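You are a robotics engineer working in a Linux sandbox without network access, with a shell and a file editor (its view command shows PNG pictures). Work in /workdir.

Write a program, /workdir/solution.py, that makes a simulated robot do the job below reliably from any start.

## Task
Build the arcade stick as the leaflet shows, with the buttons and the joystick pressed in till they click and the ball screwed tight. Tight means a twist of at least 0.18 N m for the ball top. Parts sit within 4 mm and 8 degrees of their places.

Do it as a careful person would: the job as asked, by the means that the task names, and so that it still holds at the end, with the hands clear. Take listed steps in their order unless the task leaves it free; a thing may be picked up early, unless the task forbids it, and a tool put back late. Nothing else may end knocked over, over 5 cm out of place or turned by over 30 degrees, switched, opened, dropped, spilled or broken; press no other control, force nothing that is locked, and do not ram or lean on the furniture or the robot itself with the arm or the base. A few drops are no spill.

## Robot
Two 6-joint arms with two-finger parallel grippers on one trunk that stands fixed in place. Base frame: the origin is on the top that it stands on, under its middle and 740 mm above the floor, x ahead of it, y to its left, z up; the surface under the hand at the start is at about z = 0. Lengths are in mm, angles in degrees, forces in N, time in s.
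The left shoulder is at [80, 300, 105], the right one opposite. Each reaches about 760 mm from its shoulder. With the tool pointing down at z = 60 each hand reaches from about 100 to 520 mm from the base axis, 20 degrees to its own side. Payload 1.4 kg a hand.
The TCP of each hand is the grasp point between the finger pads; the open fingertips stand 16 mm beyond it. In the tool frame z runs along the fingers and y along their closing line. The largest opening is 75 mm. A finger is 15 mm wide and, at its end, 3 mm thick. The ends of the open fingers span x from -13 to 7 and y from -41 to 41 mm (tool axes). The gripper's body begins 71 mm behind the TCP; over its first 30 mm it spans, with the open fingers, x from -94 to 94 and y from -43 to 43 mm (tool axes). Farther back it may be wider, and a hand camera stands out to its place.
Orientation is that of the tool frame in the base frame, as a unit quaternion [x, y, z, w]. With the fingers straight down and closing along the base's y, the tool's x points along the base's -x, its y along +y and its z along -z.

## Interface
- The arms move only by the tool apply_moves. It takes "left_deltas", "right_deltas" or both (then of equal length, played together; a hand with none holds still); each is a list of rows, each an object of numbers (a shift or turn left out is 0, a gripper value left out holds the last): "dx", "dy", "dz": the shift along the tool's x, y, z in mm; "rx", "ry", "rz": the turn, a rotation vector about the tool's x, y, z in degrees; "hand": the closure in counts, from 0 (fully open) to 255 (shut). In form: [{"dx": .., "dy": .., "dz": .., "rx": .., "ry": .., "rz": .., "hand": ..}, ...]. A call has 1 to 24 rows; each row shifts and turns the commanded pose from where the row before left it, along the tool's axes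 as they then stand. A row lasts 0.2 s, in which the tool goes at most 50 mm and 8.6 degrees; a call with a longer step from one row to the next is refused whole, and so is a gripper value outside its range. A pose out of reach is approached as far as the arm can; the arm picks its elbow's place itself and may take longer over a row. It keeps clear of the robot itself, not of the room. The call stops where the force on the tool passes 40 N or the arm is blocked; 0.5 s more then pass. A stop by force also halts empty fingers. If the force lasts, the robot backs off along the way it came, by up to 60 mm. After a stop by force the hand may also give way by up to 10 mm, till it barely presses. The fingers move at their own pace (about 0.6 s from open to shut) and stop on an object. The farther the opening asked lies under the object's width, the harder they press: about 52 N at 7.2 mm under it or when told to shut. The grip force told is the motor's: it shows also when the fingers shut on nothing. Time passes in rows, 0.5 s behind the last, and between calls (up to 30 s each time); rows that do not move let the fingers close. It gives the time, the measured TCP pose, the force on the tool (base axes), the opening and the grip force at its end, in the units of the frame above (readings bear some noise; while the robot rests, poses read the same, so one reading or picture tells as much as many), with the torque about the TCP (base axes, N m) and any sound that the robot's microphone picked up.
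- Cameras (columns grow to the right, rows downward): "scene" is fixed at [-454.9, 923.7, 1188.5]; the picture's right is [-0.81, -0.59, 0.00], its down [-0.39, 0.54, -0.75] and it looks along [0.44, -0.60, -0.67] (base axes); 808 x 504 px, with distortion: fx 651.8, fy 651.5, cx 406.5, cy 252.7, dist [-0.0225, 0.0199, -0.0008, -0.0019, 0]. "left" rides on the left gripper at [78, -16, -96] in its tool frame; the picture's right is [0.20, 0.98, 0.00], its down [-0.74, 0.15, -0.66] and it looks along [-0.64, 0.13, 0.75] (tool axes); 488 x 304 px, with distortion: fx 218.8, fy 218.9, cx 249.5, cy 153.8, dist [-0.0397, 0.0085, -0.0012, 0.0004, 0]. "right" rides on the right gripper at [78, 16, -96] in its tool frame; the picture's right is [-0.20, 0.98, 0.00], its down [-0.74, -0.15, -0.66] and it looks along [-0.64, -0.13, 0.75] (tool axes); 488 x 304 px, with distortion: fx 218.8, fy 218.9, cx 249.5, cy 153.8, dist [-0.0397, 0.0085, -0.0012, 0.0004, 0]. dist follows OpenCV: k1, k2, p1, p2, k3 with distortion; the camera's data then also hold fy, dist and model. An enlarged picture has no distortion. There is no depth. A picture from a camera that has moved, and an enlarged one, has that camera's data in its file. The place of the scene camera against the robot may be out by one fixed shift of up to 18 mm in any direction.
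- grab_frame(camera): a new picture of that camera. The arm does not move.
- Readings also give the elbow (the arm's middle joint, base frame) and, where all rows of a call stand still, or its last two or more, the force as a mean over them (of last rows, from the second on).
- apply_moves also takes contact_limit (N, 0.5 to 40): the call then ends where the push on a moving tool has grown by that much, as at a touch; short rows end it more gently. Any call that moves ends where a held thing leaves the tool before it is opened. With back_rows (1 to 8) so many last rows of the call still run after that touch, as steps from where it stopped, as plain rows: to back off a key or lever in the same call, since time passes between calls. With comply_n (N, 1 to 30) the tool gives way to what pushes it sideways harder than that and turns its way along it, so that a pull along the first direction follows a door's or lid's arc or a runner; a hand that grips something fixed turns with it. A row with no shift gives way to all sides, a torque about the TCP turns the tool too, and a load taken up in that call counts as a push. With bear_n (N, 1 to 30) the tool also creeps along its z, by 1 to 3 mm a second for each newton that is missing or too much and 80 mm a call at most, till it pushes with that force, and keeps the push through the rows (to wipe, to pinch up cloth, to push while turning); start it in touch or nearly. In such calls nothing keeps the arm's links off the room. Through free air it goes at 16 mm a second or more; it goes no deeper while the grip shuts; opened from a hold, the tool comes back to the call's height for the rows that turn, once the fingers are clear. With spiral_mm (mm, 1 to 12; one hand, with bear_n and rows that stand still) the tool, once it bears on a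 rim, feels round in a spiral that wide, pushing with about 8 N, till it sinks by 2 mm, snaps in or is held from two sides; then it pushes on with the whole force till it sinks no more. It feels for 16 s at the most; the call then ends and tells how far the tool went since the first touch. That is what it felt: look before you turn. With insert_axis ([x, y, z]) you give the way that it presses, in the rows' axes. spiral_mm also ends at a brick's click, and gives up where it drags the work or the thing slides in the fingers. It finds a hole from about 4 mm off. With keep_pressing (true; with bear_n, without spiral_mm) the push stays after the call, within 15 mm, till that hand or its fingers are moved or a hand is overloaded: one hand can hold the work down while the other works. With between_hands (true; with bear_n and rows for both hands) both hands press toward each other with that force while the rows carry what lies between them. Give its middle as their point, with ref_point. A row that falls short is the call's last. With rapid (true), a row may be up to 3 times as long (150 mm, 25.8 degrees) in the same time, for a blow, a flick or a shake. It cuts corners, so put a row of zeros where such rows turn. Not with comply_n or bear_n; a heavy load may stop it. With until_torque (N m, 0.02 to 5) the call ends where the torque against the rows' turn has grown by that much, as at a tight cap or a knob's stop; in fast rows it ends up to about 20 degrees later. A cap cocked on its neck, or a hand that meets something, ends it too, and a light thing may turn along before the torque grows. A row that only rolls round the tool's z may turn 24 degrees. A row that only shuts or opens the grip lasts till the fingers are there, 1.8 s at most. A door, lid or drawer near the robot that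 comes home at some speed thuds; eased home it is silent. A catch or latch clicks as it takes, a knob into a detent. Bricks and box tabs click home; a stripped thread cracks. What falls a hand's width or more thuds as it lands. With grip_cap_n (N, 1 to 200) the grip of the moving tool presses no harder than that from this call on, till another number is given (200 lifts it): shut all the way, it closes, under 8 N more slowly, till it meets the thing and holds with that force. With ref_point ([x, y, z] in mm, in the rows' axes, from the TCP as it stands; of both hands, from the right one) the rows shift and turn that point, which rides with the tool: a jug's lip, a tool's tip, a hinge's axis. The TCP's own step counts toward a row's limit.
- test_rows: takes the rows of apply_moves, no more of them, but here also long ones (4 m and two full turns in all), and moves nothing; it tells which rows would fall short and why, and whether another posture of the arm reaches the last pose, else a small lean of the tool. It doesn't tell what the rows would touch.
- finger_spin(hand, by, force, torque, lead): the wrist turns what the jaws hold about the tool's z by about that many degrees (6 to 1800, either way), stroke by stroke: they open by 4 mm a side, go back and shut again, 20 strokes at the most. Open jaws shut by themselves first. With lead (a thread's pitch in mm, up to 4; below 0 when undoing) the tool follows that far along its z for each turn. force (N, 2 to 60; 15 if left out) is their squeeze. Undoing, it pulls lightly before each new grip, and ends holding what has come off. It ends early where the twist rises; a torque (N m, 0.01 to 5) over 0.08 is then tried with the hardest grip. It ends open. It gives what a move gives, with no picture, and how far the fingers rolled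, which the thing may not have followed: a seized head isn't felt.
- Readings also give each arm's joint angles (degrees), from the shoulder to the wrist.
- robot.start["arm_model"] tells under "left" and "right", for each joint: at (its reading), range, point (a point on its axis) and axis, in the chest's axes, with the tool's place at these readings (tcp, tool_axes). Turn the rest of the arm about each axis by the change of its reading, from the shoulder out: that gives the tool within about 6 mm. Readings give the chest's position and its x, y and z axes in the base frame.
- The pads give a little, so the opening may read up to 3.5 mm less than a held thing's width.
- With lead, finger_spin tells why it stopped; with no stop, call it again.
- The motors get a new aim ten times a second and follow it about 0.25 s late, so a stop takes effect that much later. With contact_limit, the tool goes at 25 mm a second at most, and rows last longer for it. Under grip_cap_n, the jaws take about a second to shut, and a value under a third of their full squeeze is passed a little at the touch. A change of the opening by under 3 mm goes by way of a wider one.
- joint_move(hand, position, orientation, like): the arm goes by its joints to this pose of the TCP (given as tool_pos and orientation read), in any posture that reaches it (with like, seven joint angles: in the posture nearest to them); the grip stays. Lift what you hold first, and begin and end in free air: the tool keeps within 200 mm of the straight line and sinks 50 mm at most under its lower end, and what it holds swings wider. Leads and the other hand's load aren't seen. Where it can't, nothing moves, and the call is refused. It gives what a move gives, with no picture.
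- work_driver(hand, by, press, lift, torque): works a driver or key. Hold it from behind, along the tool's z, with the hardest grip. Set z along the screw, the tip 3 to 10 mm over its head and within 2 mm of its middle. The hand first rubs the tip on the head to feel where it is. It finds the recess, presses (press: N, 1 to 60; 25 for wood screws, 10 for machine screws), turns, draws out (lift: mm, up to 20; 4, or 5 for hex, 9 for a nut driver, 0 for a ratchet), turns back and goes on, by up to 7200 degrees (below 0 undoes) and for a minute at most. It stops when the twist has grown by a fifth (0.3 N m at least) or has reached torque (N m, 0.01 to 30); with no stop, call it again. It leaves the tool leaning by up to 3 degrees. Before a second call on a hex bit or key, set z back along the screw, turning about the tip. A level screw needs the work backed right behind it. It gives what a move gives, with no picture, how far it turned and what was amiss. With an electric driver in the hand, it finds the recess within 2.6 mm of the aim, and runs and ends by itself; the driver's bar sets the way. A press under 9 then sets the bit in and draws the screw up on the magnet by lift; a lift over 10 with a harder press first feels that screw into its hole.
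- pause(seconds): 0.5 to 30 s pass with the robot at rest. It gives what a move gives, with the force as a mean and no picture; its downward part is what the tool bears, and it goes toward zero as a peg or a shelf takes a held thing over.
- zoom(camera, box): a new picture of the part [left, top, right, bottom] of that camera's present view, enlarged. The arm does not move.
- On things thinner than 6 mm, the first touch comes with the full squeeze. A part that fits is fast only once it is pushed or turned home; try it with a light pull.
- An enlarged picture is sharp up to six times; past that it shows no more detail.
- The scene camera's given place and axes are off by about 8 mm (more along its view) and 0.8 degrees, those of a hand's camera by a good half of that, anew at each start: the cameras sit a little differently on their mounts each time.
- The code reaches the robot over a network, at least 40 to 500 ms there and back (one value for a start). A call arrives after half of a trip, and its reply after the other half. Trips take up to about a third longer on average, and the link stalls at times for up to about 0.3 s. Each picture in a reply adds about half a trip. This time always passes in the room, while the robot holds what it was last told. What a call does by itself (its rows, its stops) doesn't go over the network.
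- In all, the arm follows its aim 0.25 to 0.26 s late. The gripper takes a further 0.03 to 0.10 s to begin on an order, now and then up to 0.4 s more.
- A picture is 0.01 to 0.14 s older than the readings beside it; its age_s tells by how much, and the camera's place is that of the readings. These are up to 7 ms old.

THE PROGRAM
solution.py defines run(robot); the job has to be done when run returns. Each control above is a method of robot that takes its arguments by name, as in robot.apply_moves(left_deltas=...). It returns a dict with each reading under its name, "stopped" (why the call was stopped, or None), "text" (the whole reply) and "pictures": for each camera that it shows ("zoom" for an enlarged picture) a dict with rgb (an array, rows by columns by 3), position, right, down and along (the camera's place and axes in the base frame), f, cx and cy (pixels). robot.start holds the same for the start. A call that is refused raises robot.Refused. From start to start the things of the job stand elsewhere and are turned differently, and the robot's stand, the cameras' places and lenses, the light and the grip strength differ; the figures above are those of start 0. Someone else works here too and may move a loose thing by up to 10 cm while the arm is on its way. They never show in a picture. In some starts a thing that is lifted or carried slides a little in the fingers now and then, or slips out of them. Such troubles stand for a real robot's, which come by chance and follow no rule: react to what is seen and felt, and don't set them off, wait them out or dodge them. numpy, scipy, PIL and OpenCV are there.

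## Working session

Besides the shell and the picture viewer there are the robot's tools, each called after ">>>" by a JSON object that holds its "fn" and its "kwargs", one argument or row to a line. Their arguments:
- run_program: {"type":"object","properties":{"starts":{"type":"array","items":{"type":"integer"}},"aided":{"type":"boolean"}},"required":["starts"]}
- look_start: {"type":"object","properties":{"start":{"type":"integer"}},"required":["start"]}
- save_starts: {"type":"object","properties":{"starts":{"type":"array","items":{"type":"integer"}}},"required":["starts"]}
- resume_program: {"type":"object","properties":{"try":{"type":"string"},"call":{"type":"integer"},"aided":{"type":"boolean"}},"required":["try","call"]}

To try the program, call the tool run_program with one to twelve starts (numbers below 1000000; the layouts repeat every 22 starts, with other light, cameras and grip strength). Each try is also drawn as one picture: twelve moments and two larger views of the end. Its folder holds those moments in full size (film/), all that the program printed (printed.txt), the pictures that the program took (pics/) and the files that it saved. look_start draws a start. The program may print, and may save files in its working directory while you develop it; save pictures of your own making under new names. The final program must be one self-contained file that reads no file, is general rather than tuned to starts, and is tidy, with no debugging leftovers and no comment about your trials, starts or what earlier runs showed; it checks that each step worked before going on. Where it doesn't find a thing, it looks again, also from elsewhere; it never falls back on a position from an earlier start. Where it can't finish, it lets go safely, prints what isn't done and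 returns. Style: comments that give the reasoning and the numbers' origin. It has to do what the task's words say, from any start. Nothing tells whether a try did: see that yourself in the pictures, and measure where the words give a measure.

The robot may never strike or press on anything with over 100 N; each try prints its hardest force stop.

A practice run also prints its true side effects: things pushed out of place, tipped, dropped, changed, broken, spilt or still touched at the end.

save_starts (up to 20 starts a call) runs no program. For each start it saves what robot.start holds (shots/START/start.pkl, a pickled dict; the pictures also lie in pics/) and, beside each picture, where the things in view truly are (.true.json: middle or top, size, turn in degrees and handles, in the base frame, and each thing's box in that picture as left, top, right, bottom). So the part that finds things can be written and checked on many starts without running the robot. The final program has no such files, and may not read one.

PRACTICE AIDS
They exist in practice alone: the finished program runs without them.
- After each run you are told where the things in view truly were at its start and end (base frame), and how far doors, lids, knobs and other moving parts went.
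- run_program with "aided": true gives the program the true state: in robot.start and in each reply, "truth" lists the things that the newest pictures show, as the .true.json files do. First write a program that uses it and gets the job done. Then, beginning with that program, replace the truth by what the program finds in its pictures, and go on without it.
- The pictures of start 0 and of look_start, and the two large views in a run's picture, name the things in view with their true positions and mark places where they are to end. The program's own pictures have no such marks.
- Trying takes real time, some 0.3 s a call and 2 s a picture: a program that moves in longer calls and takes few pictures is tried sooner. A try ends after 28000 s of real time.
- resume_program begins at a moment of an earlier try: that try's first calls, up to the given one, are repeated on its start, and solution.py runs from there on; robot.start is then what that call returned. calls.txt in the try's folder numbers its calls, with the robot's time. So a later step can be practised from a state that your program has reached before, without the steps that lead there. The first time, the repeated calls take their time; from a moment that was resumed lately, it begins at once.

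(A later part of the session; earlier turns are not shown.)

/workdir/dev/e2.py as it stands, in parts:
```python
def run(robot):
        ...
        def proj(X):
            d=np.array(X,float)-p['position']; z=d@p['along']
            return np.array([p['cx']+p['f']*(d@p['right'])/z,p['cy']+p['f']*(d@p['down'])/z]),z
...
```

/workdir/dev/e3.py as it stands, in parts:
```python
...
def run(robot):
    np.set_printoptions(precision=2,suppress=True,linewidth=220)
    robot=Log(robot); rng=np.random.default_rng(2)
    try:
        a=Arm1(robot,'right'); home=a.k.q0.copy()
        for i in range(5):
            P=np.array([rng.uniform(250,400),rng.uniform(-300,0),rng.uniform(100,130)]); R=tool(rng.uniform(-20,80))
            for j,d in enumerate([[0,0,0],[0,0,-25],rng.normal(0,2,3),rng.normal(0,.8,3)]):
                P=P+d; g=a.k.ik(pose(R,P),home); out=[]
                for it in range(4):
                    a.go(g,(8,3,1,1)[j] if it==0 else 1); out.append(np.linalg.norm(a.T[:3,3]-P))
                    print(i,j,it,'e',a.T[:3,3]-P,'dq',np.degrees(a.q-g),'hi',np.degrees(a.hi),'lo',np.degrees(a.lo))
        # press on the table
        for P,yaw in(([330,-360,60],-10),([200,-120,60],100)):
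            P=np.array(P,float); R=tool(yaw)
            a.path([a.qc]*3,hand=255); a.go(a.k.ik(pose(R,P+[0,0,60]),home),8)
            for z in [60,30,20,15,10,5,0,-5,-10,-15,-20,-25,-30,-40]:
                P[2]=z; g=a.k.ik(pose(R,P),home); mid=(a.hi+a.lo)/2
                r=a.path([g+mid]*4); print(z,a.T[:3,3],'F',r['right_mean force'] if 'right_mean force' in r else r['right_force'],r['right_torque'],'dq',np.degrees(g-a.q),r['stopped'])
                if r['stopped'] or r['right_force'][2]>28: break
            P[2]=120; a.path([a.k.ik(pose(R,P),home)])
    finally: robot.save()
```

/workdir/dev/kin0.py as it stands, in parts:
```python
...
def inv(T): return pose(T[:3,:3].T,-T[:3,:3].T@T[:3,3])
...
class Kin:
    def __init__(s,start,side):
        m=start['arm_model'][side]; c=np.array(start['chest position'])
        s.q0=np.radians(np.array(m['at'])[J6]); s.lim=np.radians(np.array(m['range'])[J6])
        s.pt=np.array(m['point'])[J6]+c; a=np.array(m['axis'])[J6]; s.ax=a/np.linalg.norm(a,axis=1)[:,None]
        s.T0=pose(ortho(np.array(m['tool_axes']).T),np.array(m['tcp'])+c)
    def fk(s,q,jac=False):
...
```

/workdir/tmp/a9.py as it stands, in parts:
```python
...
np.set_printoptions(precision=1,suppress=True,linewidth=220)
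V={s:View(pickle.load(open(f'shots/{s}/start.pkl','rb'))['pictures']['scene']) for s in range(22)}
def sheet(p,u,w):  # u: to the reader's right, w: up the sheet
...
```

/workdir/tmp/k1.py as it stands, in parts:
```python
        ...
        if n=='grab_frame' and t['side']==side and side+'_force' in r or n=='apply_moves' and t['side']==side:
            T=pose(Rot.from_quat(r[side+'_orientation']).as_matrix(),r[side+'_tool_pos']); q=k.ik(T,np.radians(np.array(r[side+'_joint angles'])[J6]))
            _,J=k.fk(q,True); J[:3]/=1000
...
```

```bash
mkdir -p /workdir/src && cd /workdir/src && cat > a_base.py <<'E'
"""Builds the arcade stick that the leaflet shows.

Lengths are in mm, forces in N and angles in radians unless a comment says otherwise.
A pose is a 4 x 4 matrix.  A part's frame has its origin in the middle of its foot; the
case's frame has it in the middle of the top plate, x along the long side.
"""
import itertools
from collections import namedtuple

import cv2
import numpy as np
from scipy.optimize import least_squares
from scipy.spatial.transform import Rotation

DEGREE = np.pi / 180
UP = np.array([0.0, 0.0, 1.0])


class Setback(Exception):
    """A step did not work out; the job can go on after a new look."""


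# ---------------------------------------------------------------- geometry

def turn(vector):
    return Rotation.from_rotvec(vector).as_matrix()


def turn_vector(matrix):
    return Rotation.from_matrix(matrix).as_rotvec()


def pose(rotation, position):
    rotation, position = np.asarray(rotation, float), np.asarray(position, float)
    result = np.zeros(np.broadcast_shapes(rotation.shape[:-2], position.shape[:-1]) + (4, 4))
    result[..., :3, :3], result[..., :3, 3], result[..., 3, 3] = rotation, position, 1
    return result


def inverse(frame):
    return np.linalg.inv(frame)


def shift(x=0.0, y=0.0, z=0.0):
    return pose(np.eye(3), (x, y, z))


def upright(x, y, z=0.0, yaw=0.0):
    return pose(turn(yaw * UP), (x, y, z))


def twist(step):
    """The pose for a shift and a rotation vector."""
    return pose(turn(step[..., 3:6]), step[..., :3])


def untwist(frame):
    return np.concatenate([frame[..., :3, 3], turn_vector(frame[..., :3, :3])], -1)


def carry(frame, points):
    return np.asarray(points, float) @ np.swapaxes(frame[..., :3, :3], -1, -2) + frame[..., None, :3, 3]


def place_of(frame):
    return frame[..., :3, 3]


def yaw_of(frame):
    return np.arctan2(frame[..., 1, 0], frame[..., 0, 0])


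def tilt_of(frame):
    return np.arccos(np.clip(frame[..., 2, 2], -1, 1))


def length(vector):
    return np.linalg.norm(vector, axis=-1)


def unit(vector):
    return vector / np.maximum(length(vector), 1e-9)[..., None]


def wrap(angle, period=2 * np.pi):
    return (angle + period / 2) % period - period / 2


def hand_turn(yaw, pitch):
    """Fingers down, the camera looking along `yaw`, the tips swung that way by `pitch`."""
    yaw, pitch = np.broadcast_arrays(yaw, pitch)
    angles = np.stack([yaw, -pitch], -1)
    return Rotation.from_euler("ZY", angles).as_matrix() @ np.diag([-1.0, 1.0, -1.0])


def ring(radius, z=0.0, count=48):
    angle = np.arange(count) * 2 * np.pi / count
    return np.column_stack([radius * np.cos(angle), radius * np.sin(angle), np.full(count, z)])


def drum(radius, low, high):
    return np.vstack([ring(radius, low), ring(radius, high)])


def block(xs, ys, zs):
    return np.array(list(itertools.product(xs, ys, zs)), float)


E
cat > b_arm.py <<'E'
# ---------------------------------------------------------------- the arm

# Measured on this kind of arm: the motors' stiffness (N m/rad) and how far the aim
# has to lead a joint before its friction lets go.
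STIFFNESS = np.array([80.0, 80.0, 80.0, 10.0, 10.0, 10.0])
FRICTION = np.array([0.35, 1.0, 0.8, 0.55, 0.55, 0.55]) * DEGREE
# The joints' true angles differ from their readings by an offset, a sag under the
# arm's weight (per N m) and play in the gears.  These are the usual values and their
# spread; the calibration finds the present ones.
USUAL_ERRORS = np.array([[0, 0, 0, 0, 0, 0],
                         [0, 0.15, 0.15, 0.7, 0.7, 0],
                         [0.1, 0.05, 0.05, 0.08, 0.08, 0.15]]) * DEGREE
ERROR_SPREAD = np.array([[2.5, 2.5, 2.5, 2.5, 2.5, 2.5],
                         [0.001, 0.08, 0.08, 0.3, 0.3, 0.001],
                         [0.06, 0.04, 0.04, 0.06, 0.06, 0.15]]) * DEGREE
# Rough masses (kg) of the links behind joints 2 to 6, only for the shape of the sag.
LINK_MASSES = np.array([1.3, 1.0, 0.45, 0.4, 0.7])
# An aim beyond a joint's range is clipped and so lost track of; friction lead and
# the controller's scatter need this much room.
LIMIT_ROOM = 2.5 * DEGREE
FULL_OPENING = 75.0


class Arm:
    """One arm, steered joint by joint.

    The robot only takes steps of a commanded pose and never tells that pose, so it is
    set once by joint_move and from then on kept here as the joint angles `aim`.
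    """

    def __init__(self, robot, side):
        self.robot, self.side = robot, side
        model = robot.start["arm_model"][side]
        chest = np.array(robot.start["chest position"], float)
        self.used = [i for i, (low, high) in enumerate(model["range"]) if low < high]
        self.at = np.radians(model["at"])[self.used]
        self.limits = np.radians(model["range"])[self.used].T
        self.points = np.array(model["point"])[self.used] + chest
        self.axes = unit(np.array(model["axis"])[self.used])
        rotation = Rotation.from_matrix(np.transpose(model["tool_axes"])).as_matrix()
        self.tool_at = pose(rotation, model["tcp"] + chest)
        self.screws = np.zeros((6, 4, 4))
        self.screws[:, :3, :3] = np.cross(np.eye(3), self.axes[:, None])
        self.screws[:, :3, 3] = np.cross(self.points, self.axes)
        self.base = self.points[0]
        self.errors = USUAL_ERRORS.copy()
        self.mount = inverse(self.tool_at) @ camera_pose(robot.start["pictures"][side])
        self.aim = None
        self.bias = np.zeros(6)   # the part of aim minus reading that is not friction
        self.way = np.zeros(6)    # -1 to 1: on which side of its play each gear stands
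        self.q = self.at
        self.read(robot.start)

    # ---- kinematics; all of it also works on stacks of postures

    def links(self, q):
        """How each link has moved from the model's posture."""
        angle = (q - self.at)[..., None, None]
        steps = np.eye(4) + np.sin(angle) * self.screws + (1 - np.cos(angle)) * (self.screws @ self.screws)
        for i in range(1, 6):
            steps[..., i, :, :] = steps[..., i - 1, :, :] @ steps[..., i, :, :]
        return steps

    def nominal(self, q):
        return self.links(q)[..., 5, :, :] @ self.tool_at

    def chain(self, q):
        """The tool's pose and each joint's axis and point."""
        links = self.links(q)
        axes = np.einsum("...ij,...j->...i", links[..., :3, :3], self.axes)
        points = np.einsum("...ij,...j->...i", links[..., :3, :3], self.points) + place_of(links)
        return links[..., 5, :, :] @ self.tool_at, axes, points

    def jacobian(self, q):
        tool, axes, points = self.chain(q)
        columns = np.concatenate([np.cross(axes, place_of(tool)[..., None, :] - points), axes], -1)
        return tool, np.swapaxes(columns, -1, -2)

    def moments(self, q):
        """The weight's moment about each joint, in N m."""
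        tool, axes, points = self.chain(q)
        hand = carry(tool, [[-38, 0, -110]])
        centres = np.concatenate([(points[..., 1:3, :] + points[..., 2:4, :]) / 2, points[..., 4:, :], hand], -2)
        levers = centres[..., None, :, :] - points[..., :, None, :]
        borne = np.triu(np.ones((6, 5)), -1) * LINK_MASSES * 9.81e-3
        return (np.cross(np.einsum("...jmk,jm->...jk", levers, borne), -UP) * axes).sum(-1)

    def bend(self, q, way=0.0, errors=None):
        """True minus read joint angles."""
        offset, sag, play = self.errors if errors is None else errors
        return offset + sag * self.moments(q) - play * way

    def tool_for(self, q, way=0.0):
        return self.nominal(q + self.bend(q, way))

    @property
    def tool(self):
        return self.tool_for(self.q, self.way)

    def solve(self, targets):
        """Joint readings that truly put the tool at these poses, and whether they exist."""
        wrist = carry(targets, [[-44, 0, -166]])[..., 0, :] - self.base
        heading = np.arctan2(wrist[..., 1], wrist[..., 0])
        q = np.zeros(heading.shape + (6,)) + np.array([0, 15, 90, 60, 90, 0]) * DEGREE
        q[..., 0] = heading
        q[..., 5] = wrap(heading - np.arctan2(-targets[..., 0, 1], targets[..., 1, 1]))
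        weight = np.array([1, 1, 1, 200, 200, 200])   # a radian counts as the hand's length
        for _ in range(16):
            tool, jacobian = self.jacobian(q)
            miss = weight * self.difference(tool, targets)
            jacobian = jacobian * weight[:, None]
            across = np.swapaxes(jacobian, -1, -2)
            step = np.linalg.solve(across @ jacobian + 9 * np.eye(6), across @ miss[..., None])[..., 0]
            q = q + step / np.maximum(1, np.abs(step).max(-1, keepdims=True) / 0.4)
        q = q - self.bend(q - self.errors[0])
        return q, (length(miss) < 0.1) & (self.range_left(q) > 0)

    @staticmethod
    def difference(start, end):
        rotation = end[..., :3, :3] @ np.swapaxes(start[..., :3, :3], -1, -2)
        return np.concatenate([place_of(end) - place_of(start), turn_vector(rotation)], -1)

    def range_left(self, q):
        room = np.minimum(q - self.limits[0], self.limits[1] - q).min(-1) - LIMIT_ROOM
        return np.minimum(room, q[..., 2] - 15 * DEGREE)   # a straight elbow cannot be steered

    # ---- readings

    def read(self, reply):
        def value(name):
            return np.array(reply[self.side + "_" + name], float)

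        # The angles are told to 0.1 degree (0.7 mm at the tool), the tool's place to
        # 0.1 mm: weigh each by its rounding.
        q = np.radians(value("joint angles")[self.used])
        told = pose(Rotation.from_quat(value("orientation")).as_matrix(), value("tool_pos"))
        tool, jacobian = self.jacobian(q)
        weight = np.array([1, 1, 1, 80, 80, 80]) / 0.05
        system = np.vstack([jacobian * weight[:, None], np.eye(6) / (0.03 * DEGREE)])
        q = q + np.linalg.lstsq(system, np.r_[weight * self.difference(tool, told), np.zeros(6)], rcond=None)[0]
        self.way = np.clip(self.way + (q - self.q) / (0.2 * DEGREE), -1, 1)
        self.q = q
        self.opening = float(value("opening"))
        self.force = value("mean force" if self.side + "_mean force" in reply else "force")
        self.reply = reply
        return reply

    # ---- motion

    def anchor(self, rise=0.0):
        """Sets the commanded pose to where the tool stands, so that it is known again."""
        jacobian = self.jacobian(self.q)[1]
        aim = self.q + np.linalg.lstsq(jacobian, np.r_[rise * UP, 0, 0, 0], rcond=None)[0]
        aim = np.clip(aim, self.limits[0] + DEGREE, self.limits[1] - DEGREE)
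        target = self.nominal(aim)
        self.read(self.robot.joint_move(
            hand=self.side, position=place_of(target).tolist(),
            orientation=Rotation.from_matrix(target[:3, :3]).as_quat().tolist()))
        self.aim = aim

    def send(self, aims, opening=None, **options):
        """Plays these aims, a row each (more where a step is too long for one)."""
        path = [self.aim]
        for aim in np.clip(aims, self.limits[0] + DEGREE / 2, self.limits[1] - DEGREE / 2):
            for count in itertools.count(1):
                part = np.linspace(path[-1], aim, count + 1)
                steps = self.steps(part)
                if length(steps[:, :3]).max() < 49 and length(steps[:, 3:]).max() < 8.5 * DEGREE:
                    break
            path += list(part[1:])
        rows = [dict(zip(("dx", "dy", "dz", "rx", "ry", "rz"), np.r_[step[:3], np.degrees(step[3:])].tolist()))
                for step in self.steps(np.array(path)).round(9)]
        if opening is not None:
            rows[0]["hand"] = int(round(255 * (1 - np.clip(opening / FULL_OPENING, 0, 1))))
        self.sounds = ""
        for first in range(0, len(rows), 24):
            reply = self.read(self.robot.apply_moves(**{self.side + "_deltas": rows[first:first + 24]}, **options))
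            self.sounds += reply["text"].lower()
            if reply["stopped"]:
                self.aim = None
                raise Setback(f"the {self.side} arm was stopped: {reply['stopped']}")
        self.aim = path[-1]

    def steps(self, path):
        tools = self.nominal(path)
        return untwist(inverse(tools[:-1]) @ tools[1:])

    def follow(self, postures, pace=30.0, opening=None, rest=1):
        """Goes through these postures at `pace` mm a row, leading each joint by its friction."""
        if self.aim is None:
            self.anchor(2.0)
        path = np.vstack([self.q, postures])
        steps = self.steps(path)
        # 4.5 mm count as a degree, so that turns of the hand take their time too.
        spans = np.maximum.reduce([length(steps[:, :3]), length(steps[:, 3:]) * 260,
                                   np.abs(np.diff(path, axis=0)).max(1) * 200])
        along = np.r_[0, np.cumsum(spans + 1e-6)]
        count = int(np.ceil(along[-1] / pace)) + (2 if along[-1] > 8 else 0)
        speed = np.minimum(np.minimum(np.arange(count) + 1.0, count - np.arange(count) - 0.5), 2.0)
        marks = np.r_[0, np.cumsum(speed)] / speed.sum() * along[-1]
        path = np.column_stack([np.interp(marks, along, joint) for joint in path.T])
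        lead, aims = self.aim - self.q - self.bias, []
        for before, after in zip(path, path[1:]):
            lead = np.where(np.abs(after - before) > 0.03 * DEGREE, np.sign(after - before) * FRICTION, lead)
            aims.append(after + self.bias + lead)
        self.send(aims + aims[-1:] * rest, opening)
        # The aim scatters by about 1 mm from call to call, so the bias is learnt slowly.
        moved = np.abs(path[-1] - path[max(0, count - 2)]) > 0.4 * DEGREE
        self.bias += np.where(moved, 0.3 * np.clip(path[-1] - self.q, -DEGREE, DEGREE), 0)
        self.bias = np.clip(self.bias, -1.2 * DEGREE, 1.2 * DEGREE)

    def line(self, target, start=None):
        """Postures along the straight way to a pose of the tool, or None."""
        start = self.tool if start is None else start
        step = self.difference(start, target)
        share = np.linspace(0, 1, int(max(length(step[:3]), 200 * length(step[3:])) / 12) + 2)[1:, None]
        q, found = self.solve(pose(turn(share * step[3:]) @ start[:3, :3], place_of(start) + share * step[:3]))
        return q if found[-1] and found.mean() > 0.6 else None

    def go(self, target, pace=14.0, opening=None):
        postures = self.line(target)
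        if postures is None:
            raise Setback(f"the {self.side} arm cannot reach {place_of(target).round()}")
        self.follow(postures, pace, opening)

    def fingers(self, opening, rows=3, **options):
        if self.aim is None:
            self.anchor()
        self.send([self.aim] * rows, opening, **options)

    def trim(self, point, goal, across=0.4, high=1.0, yaw=None, tries=7):
        """Brings a point that rides with the tool to `goal`; tells how far it is off, sideways.

        Only three joints move: the shoulder for height and the two wrist joints for
        the rest, which tilts the hand by a quarter degree a mm.  The others stay put in
        the middle of their friction, where the aim's scatter doesn't shake them loose.
        """
        push = np.full(6, 0.75)
        for attempt in range(tries + 1):
            tool, axes, points = self.chain(self.q + self.bend(self.q, self.way))
            here = carry(tool, [point])[0]
            miss = goal - here
            spin = 0.0 if yaw is None else wrap(yaw - np.arctan2(-tool[0, 1], tool[1, 1]))
            if attempt == tries or (length(miss[:2]) < across and abs(miss[2]) < high and abs(spin) < 0.5 * DEGREE):
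                return length(miss[:2])
            if length(miss[:2]) > 4:
                self.go(shift(*miss) @ tool)
                continue
            columns = np.cross(axes, here - points).T
            step = np.zeros(6)
            step[5] = -spin if abs(spin) > 0.4 * DEGREE else 0
            step[[1, 3, 4]] = np.linalg.solve(columns[:, [1, 3, 4]], miss - columns[:, 5] * step[5])
            effect = length(columns.T * step[:, None])
            active = effect > 0.6 * np.array([1, high, 1, across, across, 0])
            lead = np.where(active, np.sign(step) * FRICTION * push + step, 0)
            before = self.q
            self.send([self.q + self.bias + lead])
            # A joint that stuck gets a longer lead, one that overshot a shorter one.
            done = (self.q - before) / np.where(active, step, 1)
            push += np.where(active, 0.15 * (done < 0.4) - 0.1 * (done > 1.5), 0)

    def lead_for(self, force, point=(0, 0, 0)):
        """How far the aim has to lead the joints to push with this force at a point of the tool."""
        tool, axes, points = self.chain(self.q)
        return np.cross(axes, carry(tool, [point])[0] - points) @ force / 1000 / STIFFNESS


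E
cat > c_vision.py <<'E'
# ---------------------------------------------------------------- pictures and edge fitting

def camera_pose(picture):
    axes = np.column_stack([picture["right"], picture["down"], picture["along"]])
    return pose(Rotation.from_matrix(axes).as_matrix(), picture["position"])


def sample(image, pixels):
    pixels = np.asarray(pixels, np.float32)
    grid = pixels.reshape(len(pixels), -1, 2)
    values = cv2.remap(image, grid[..., 0], grid[..., 1], cv2.INTER_LINEAR, borderMode=cv2.BORDER_REPLICATE)
    return values.reshape(pixels.shape[:-1] + image.shape[2:])


class View:
    """A picture of a hand's camera, with the posture that it was taken in."""

    def __init__(self, picture, arm):
        self.arm, self.q, self.way, self.opening = arm, arm.q, arm.way, arm.opening
        image = cv2.GaussianBlur(np.asarray(picture["rgb"], np.float32), (0, 0), 0.7)
        # The brightest greys (table, paper or case) give the white point and the level.
        least = image[::3, ::3].reshape(-1, 3)
        order = np.argsort(least.min(1))
        white = least[order[int(0.75 * len(order)):int(0.95 * len(order))]].mean(0)
        self.image = image / np.maximum(white, 1)
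        self.size = np.array(image.shape[1::-1])
        self.focal = np.array([picture["f"], picture.get("fy", picture["f"])])
        self.centre = np.array([picture["cx"], picture["cy"]])
        self.distortion = np.array(picture.get("dist", np.zeros(5)), float)
        self.locate()

    def locate(self):
        self.tool = self.arm.tool_for(self.q, self.way)
        self.camera = self.tool @ self.arm.mount
        self.eye = place_of(self.camera)

    def depth(self, points):
        return (points - self.eye) @ self.camera[:3, 2]

    def pixels(self, points):
        local = (np.asarray(points, float) - self.eye) @ self.camera[:3, :3]
        x, y = np.moveaxis(local[..., :2] / np.maximum(local[..., 2:], 1), -1, 0)
        k1, k2, p1, p2 = self.distortion[:4]
        r2 = np.minimum(x * x + y * y, 3)   # the lens model holds only within the picture
        gain = 1 + k1 * r2 + k2 * r2 * r2
        cross = 2 * np.clip(x * y, -2, 2)
        bent = [x * gain + p1 * cross + p2 * (r2 + 2 * np.minimum(x * x, 3)),
                y * gain + p2 * cross + p1 * (r2 + 2 * np.minimum(y * y, 3))]
        return np.stack(bent, -1) * self.focal + self.centre

    def on_plane(self, pixels, z):
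        flat = (np.reshape(pixels, (-1, 1, 2)) - self.centre) / self.focal
        flat = cv2.undistortPoints(flat, np.eye(3), self.distortion).reshape(-1, 2)
        rays = np.column_stack([flat, np.ones(len(flat))]) @ self.camera[:3, :3].T
        return self.eye + rays * ((z - self.eye[2]) / np.minimum(rays[:, 2:], -1e-3))

    def within(self, pixels, border=3):
        return ((pixels > border) & (pixels < self.size - 1 - border)).all(-1)

    def hull(self, points):
        """The corners of a convex body's outline: their numbers, pixels and the sides' normals."""
        pixels = self.pixels(points)
        numbers = cv2.convexHull(pixels.astype(np.float32), returnPoints=False)[:, 0]
        corners = pixels[numbers]
        sides = np.roll(corners, -1, 0) - corners
        return numbers, corners, unit(sides[:, ::-1] * [1, -1])

    def cover(self, bodies=(), margin=3):
        """A mask of what the hand, and these convex bodies, hide."""
        mask = np.zeros(self.size[::-1], np.uint8)
        for body in [carry(self.tool, piece.points) for piece in hand_pieces(self.opening)] + list(bodies):
            if (self.depth(body) > 5).all():
                cv2.fillConvexPoly(mask, np.clip(self.hull(body)[1], -9999, 9999).round().astype(np.int32), 1)
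        return cv2.dilate(mask, np.ones((2 * margin + 1,) * 2, np.uint8))

    def shows(self, points, mask):
        pixels = self.pixels(points)
        return self.within(pixels) & (self.depth(points) > 20) & (sample(mask, pixels) == 0)


# A convex piece of a model.  `tint` is the direction in RGB in which its inside differs
# from what lies around it: None where it only hides other pieces, EITHER for bare metal
# that may look lighter or darker.  A `solid` piece hides the outlines that run inside
# its own.  `wall` is the depth of a hole's wall.
Piece = namedtuple("Piece", "points tint solid wall", defaults=(True, 0.0))
DARK = -np.ones(3) / 3
EITHER = np.ones(3) / 3
Fit = namedtuple("Fit", "pose information support count")


def hand_pieces(opening):
    """The fingers and the gripper's body in the tool's frame, as measured from the side."""
    pieces = [Piece(block((-94, 7), (-80, 80), (-66, -90)), None)]
    for side in (-1, 1):
        def cut(z, back, thick):
            inner = side * opening / 2
            return [(6.5, inner, z), (6.5, inner + side * thick, z), (back, inner, z), (back, inner + side, z)]

        tip, bend, waist = cut(16, -7, 3), cut(-11.8, -26.2, 7.65), cut(-30, -38.7, 15.2)
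        root = cut(-52, -80, 25) + cut(-70, -94, 25)
        pieces += [Piece(np.array(tip + bend), DARK), Piece(np.array(bend + waist), DARK),
                   Piece(np.array(waist + root), None)]
    return pieces


def trace(view, frame, pieces, mask):
    """Points on the visible outlines of a model, with normals, tints and weights."""
    hulls = [view.hull(carry(frame, piece.points)) for piece in pieces]
    found = []
    for piece, (numbers, corners, normals) in zip(pieces, hulls):
        if piece.tint is None or not view.within(corners, -40).any():
            continue
        sides = length(np.roll(corners, -1, 0) - corners)
        along = np.r_[0, np.cumsum(sides)]
        count = int(np.clip(along[-1] / 3, 12, 70))
        marks = (np.arange(count) + 0.5) * along[-1] / count
        side = np.searchsorted(along, marks) - 1
        share = ((marks - along[side]) / sides[side])[:, None]
        points = piece.points[numbers[side]] * (1 - share) + piece.points[np.roll(numbers, -1)[side]] * share
        normals, weights = normals[side], np.ones(count)
        pixels = view.pixels(carry(frame, points))
        if piece.wall:
            # On the far side the wall shows, so the dark begins lower and less sharply.
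            far = ((view.pixels(carry(frame, points - piece.wall * UP)) - pixels) * normals).sum(1) < 0
            points[far, 2] -= piece.wall
            weights[far] = 0.25
        keep = view.shows(carry(frame, points), mask)
        for other, (_, other_corners, other_normals) in zip(pieces, hulls):
            if other.solid and other is not piece:
                keep &= ((pixels @ other_normals.T) - (other_corners * other_normals).sum(1)).max(1) > 0.7
        found.append(np.column_stack([points, normals, np.tile(piece.tint, (count, 1)), weights,
                                      np.full(count, piece.tint is EITHER)])[keep])
    found = np.vstack(found + [np.zeros((0, 10))])
    return found[:, :3], found[:, 3:5], found[:, 5:8], found[:, 8], found[:, 9] > 0


def find_edges(view, pixels, normals, tints, either, reach):
    """How far along each normal the nearest strong edge lies, and how strong it is."""
    offsets = np.arange(-reach - 1, reach + 1.01, 0.5)
    profiles = np.einsum("nkc,nc->nk", sample(view.image, pixels[:, None] + normals[:, None] * offsets[:, None]), tints)
    slopes = profiles[:, :-2] - profiles[:, 2:]
    slopes[either] = np.abs(slopes[either])
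    before, middle, after = slopes[:, :-2], slopes[:, 1:-1], slopes[:, 2:]
    scores = middle * (middle >= before) * (middle >= after) * np.exp(-0.5 * (offsets[2:-2] / reach) ** 2)
    best = np.arange(len(pixels)), scores.argmax(1)
    bow = np.minimum(before[best] - 2 * middle[best] + after[best], -1e-9)
    between = np.clip(0.5 * (before[best] - after[best]) / bow, -0.5, 0.5)
    return offsets[2:-2][best[1]] + 0.5 * between, np.where(scores[best] > 0, middle[best], 0)


def fit(view, frame, pieces, spread, reach, pivot=None, mask=None):
    """Moves a model from `frame` till its outlines lie on the picture's edges.

    `spread` tells how far it may be off (three shifts, three turns, in the axes of the
    pose `pivot`), `reach` how many pixels to search at first.  The result's support is
    the share of the outline that found an edge.
    """
    pivot = frame if pivot is None else pivot
    mask = view.cover() if mask is None else mask
    local = inverse(pivot) @ frame
    # The seventh unknown is how much blur and gamma thicken all shapes, in pixels.
    prior = np.diag(1 / np.r_[spread, 0.15] ** 2)
    state = np.zeros(7)
    while True:
        frame = pivot @ twist(state) @ local
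        points, normals, tints, weights, either = trace(view, frame, pieces, mask)
        if len(points) < 8:
            return Fit(frame, prior[:6, :6], 0.0, 0)
        pixels = view.pixels(carry(frame, points))
        offsets, strength = find_edges(view, pixels, normals, tints, either, reach)
        edges = pixels + normals * offsets[:, None]
        strong = strength > 0.012   # about three times the grain of a picture
        for _ in range(4):
            nudges = np.vstack([np.zeros(6), np.diag([0.05] * 3 + [2e-4] * 3)])
            moved = view.pixels(carry(pivot @ twist(state[:6] + nudges) @ local, points))
            gaps = ((edges - moved) * normals).sum(-1) - state[6]
            slopes = np.column_stack([(gaps[0] - gaps[1:]).T / nudges.sum(0), np.ones(len(points))])
            # Neighbouring points err together, so each counts as good to half a pixel only.
            trust = weights * strong / (0.25 + (gaps[0] * 2.5 / reach) ** 2)
            information = slopes.T @ (slopes * trust[:, None]) + prior
            state = state + np.linalg.solve(information, slopes.T @ (trust * gaps[0]) - prior @ state)
        if reach <= 2:
            good = strong & (np.abs(gaps[0]) < 0.9)
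            return Fit(pivot @ twist(state) @ local, inverse(inverse(information)[:6, :6]),
                       weights[good].sum() / weights.sum(), int(good.sum()))
        reach = max(2.0, reach * 0.6)


E
cd /workdir; python3 - <<'E'
import pickle,numpy as np,cv2,json,glob
# colour statistics of the parts, from the truth boxes of the start pictures
out={}
for s in range(22):
    st=pickle.load(open(f'shots/{s}/start.pkl','rb'))
    for cam in('left','right'):
        im=cv2.GaussianBlur(st['pictures'][cam]['rgb'].astype(np.float32),(0,0),.7); l=im[::3,::3].reshape(-1,3); o=np.argsort(l.min(1)); w=l[o[int(.75*len(o)):int(.95*len(o))]].mean(0); im=im/w
        out.setdefault('white',[]).append(w)
        for t in json.load(open(f'shots/{s}/pics/000_{cam}.true.json'))['things']:
            if not any(k in t['name'] for k in('button','ball','sleeve')): continue
            x0,y0,x1,y1=t['box']; p=im[max(0,y0-8):y1+8,max(0,x0-8):x1+8].reshape(-1,3)
            if len(p)<50: continue
            c=p.max(1)-p.min(1); k=(c>.12)&(c/p.max(1)>.45)
            if k.sum()>60: out.setdefault(t['name'],[]).append(np.median(p[k],0))
np.set_printoptions(precision=2,suppress=True,linewidth=200)
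for k,v in out.items():
    v=np.array(v,np.float32); h=cv2.cvtColor(v[None]/v.max(),cv2.COLOR_RGB2HSV)[0]; hh=(h[:,0]+30)%360-30
    print(k,len(v),np.median(v,0),'hue',np.percentile(hh,[0,10,50,90,100]),'sat',np.percentile(h[:,1],[0,50,100]),'val',np.percentile(v.max(1),[0,50,100]))
E
```

```text
Traceback (most recent call last):
  File "<stdin>", line 11, in <module>
KeyError: 'box'
```

```bash
cd /workdir; python3 - <<'E'
import pickle,numpy as np,cv2,json,glob
out={}; W=[]
for s in range(22):
    st=pickle.load(open(f'shots/{s}/start.pkl','rb'))
    for cam in('left','right'):
        im=cv2.GaussianBlur(st['pictures'][cam]['rgb'].astype(np.float32),(0,0),.7); l=im[::3,::3].reshape(-1,3); o=np.argsort(l.min(1)); w=l[o[int(.75*len(o)):int(.95*len(o))]].mean(0); im=im/w
        out.setdefault('white',[]).append(w)
        if cam=='right' and s%2 or cam=='left' and s%4==0: W.append(cv2.resize(st['pictures'][cam]['rgb'],(366,228),interpolation=cv2.INTER_AREA))
        for t in json.load(open(f'shots/{s}/pics/000_{cam}.true.json'))['things']:
            if not any(k in t['name'] for k in('button','ball','sleeve')) or 'box' not in t: continue
            x0,y0,x1,y1=t['box']; p=im[max(0,y0-8):y1+8,max(0,x0-8):x1+8].reshape(-1,3)
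            if len(p)<50: continue
            c=p.max(1)-p.min(1); k=(c>.12)&(c/p.max(1)>.45)
            if k.sum()>60: out.setdefault(t['name'],[]).append(np.median(p[k],0))
np.set_printoptions(precision=2,suppress=True,linewidth=200)
for k,v in out.items():
    v=np.array(v,np.float32); h=cv2.cvtColor(v[None]/v.max(),cv2.COLOR_RGB2HSV)[0]; hh=(h[:,0]+30)%360-30
    print(k,len(v),np.median(v,0),'hue',np.percentile(hh,[0,10,50,90,100]),'sat',np.percentile(h[:,1],[0,50,100]),'val',np.percentile(v.max(1),[0,50,100]))
cv2.imwrite('tmp/a.png',np.vstack([np.hstack(W[i:i+4]) for i in(0,4,8,12)])[...,::-1])
E
```

```text
white 44 [163.9  160.57 154.41] hue [ 13.73  27.15  44.81 115.96 197.19] sat [0.02 0.07 0.17] val [121.88 164.57 210.27]
ball top 9 [0.8  0.24 0.21] hue [1.4  1.79 2.69 3.34 5.56] sat [0.64 0.73 0.75] val [0.37 0.8  0.95]
yellow arcade button 16 [0.87 0.71 0.14] hue [45.08 45.64 46.9  47.75 48.39] sat [0.67 0.83 0.87] val [0.48 0.87 1.15]
blue arcade button 32 [0.21 0.39 0.79] hue [220.23 220.61 221.34 222.87 223.45] sat [0.54 0.72 0.78] val [0.44 0.79 0.99]
green arcade button 22 [0.22 0.55 0.29] hue [127.52 129.99 131.78 133.56 134.3 ] sat [0.51 0.61 0.66] val [0.34 0.55 0.76]
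red arcade button 25 [0.76 0.22 0.19] hue [1.75 2.12 2.88 3.33 3.97] sat [0.59 0.77 0.82] val [0.54 0.76 0.99]
small purple button 10 [0.44 0.27 0.67] hue [264.47 264.67 265.12 265.82 266.63] sat [0.56 0.59 0.61] val [0.56 0.67 0.84]
small orange button 8 [0.95 0.5  0.17] hue [22.33 22.89 25.18 25.62 25.99] sat [0.75 0.81 0.83] val [0.56 0.95 1.05]
shaft sleeve 7 [0.56 0.19 0.18] hue [2.23 2.59 2.85 4.04 4.25] sat [0.56 0.65 0.72] val [0.39 0.56 0.71]
```

View /workdir/tmp/a.png

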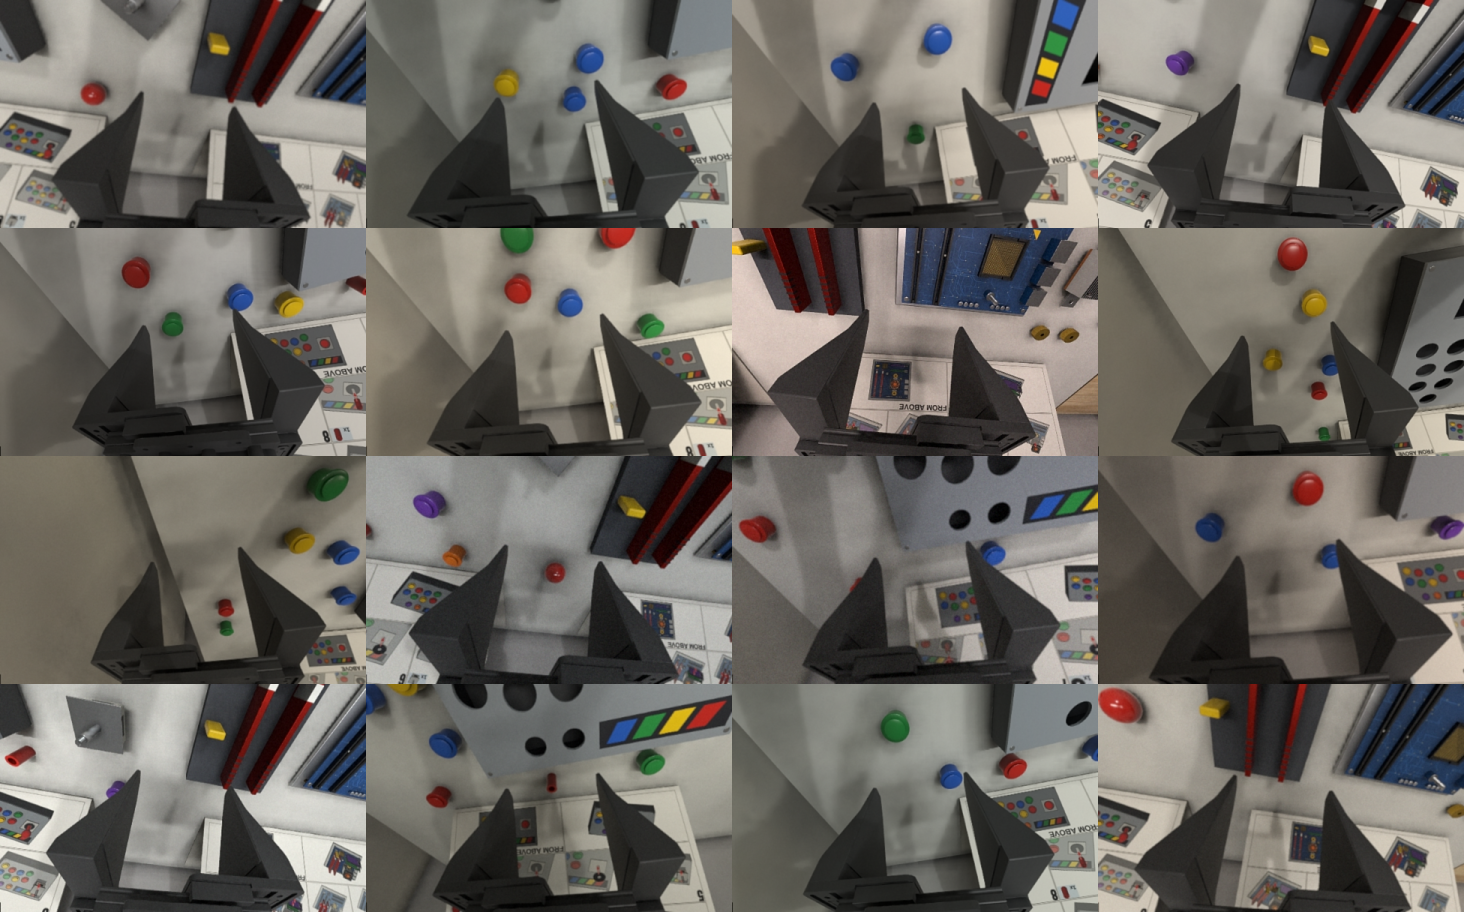

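```bash
cd /workdir; cat > dev/lib.py <<'E'
import glob,pickle,json,sys,time
_src=''.join(open(f).read() for f in sorted(glob.glob('/workdir/src/[a-y]_*.py')))
open('/workdir/tmp/all.py','w').write(_src)
exec(compile(_src,'/workdir/tmp/all.py','exec'))
np.set_printoptions(precision=2,suppress=True,linewidth=200)
class Dummy:
    def __init__(s,start): s.start=start
class Fixed:
    q=way=None; opening=75
    def __init__(s,p): s.mount=np.eye(4); s.T=camera_pose(p)
    def tool_for(s,*a): return s.T
def show(v,k=1,gain=200): return cv2.resize(np.clip(v.image*gain,0,255).astype(np.uint8),None,fx=k,fy=k,interpolation=cv2.INTER_CUBIC)
def draw(im,v,frame,pieces,k=1,mask=None,col=(0,255,255)):
    P=trace(v,frame,pieces,v.cover() if mask is None else mask)[0]
    for u in v.pixels(carry(frame,P)):
        x,y=((u+.5)*k-.5).round().astype(int)
        if 0<=y<im.shape[0] and 0<=x<im.shape[1]: cv2.circle(im,(x,y),int(k>1.5),col,-1)
    return im
def sheet(ims,cols,name='tmp/a.png'):
    h=max(i.shape[0] for i in ims); w=max(i.shape[1] for i in ims); W=np.zeros((h*((len(ims)+cols-1)//cols),w*cols,3),np.uint8)
    for n,i in enumerate(ims): W[n//cols*h:n//cols*h+i.shape[0],n%cols*w:n%cols*w+i.shape[1]]=i
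    cv2.imwrite(name,W[...,::-1])
E
cat > tmp/d1.py <<'E'
exec(open('dev/lib.py').read())
TR=pickle.load(open('tmp/truth.pkl','rb'))
ims=[]
for s,name in((7,'yellow_arcade_button'),(7,'small_orange_button'),(7,'joystick_unit'),(7,'shaft_sleeve'),(7,'ball_top'),(8,'dust_washer')):
    p=pickle.load(open(f'runs/005_start{s}/{name}.pkl','rb'))
    if isinstance(p,tuple): p=[x for x in p if isinstance(x,dict) and 'rgb' in x][0]
    v=View(p,Fixed(p)); C=[np.array(t['centre']) for t in TR[s] if t['name']==name.replace('_',' ')]
    c=min(C,key=lambda c:length(v.pixels(c)-v.size/2)); d=c-v.eye; el=np.arcsin(-d[2]/length(d)); sc=length(d)/v.focal[0]
    print(name,'elev',np.degrees(el),'mm/px',sc)
    # level the picture: vertical plane through the part, facing the camera
    rgt=unit(np.cross(d,UP)); U,Z=np.meshgrid(np.arange(-36,36,.125),np.arange(80,-20,-.125)) if 'joy' in name else np.meshgrid(np.arange(-36,36,.125)/1.5,np.arange(80,-20,-.125)/1.5-5)
    up=np.cross(rgt,unit(d)); im=sample(p['rgb'],v.pixels(c*[1,1,0]+U[...,None]*rgt+Z[...,None]*up)); ims.append(im)
sheet(ims,3)
E
python3 tmp/d1.py
```

```text
yellow_arcade_button elev 20.215671647502315 mm/px 0.2697491485939598
small_orange_button elev 24.693419498851892 mm/px 0.22207213905254614
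joystick_unit elev 26.7077039424603 mm/px 0.19387217348249128
shaft_sleeve elev 20.875670661722353 mm/px 0.2591324155346468
ball_top elev 25.044147702033005 mm/px 0.21834596431661007
dust_washer elev 22.661301194049972 mm/px 0.2700179861223912
```

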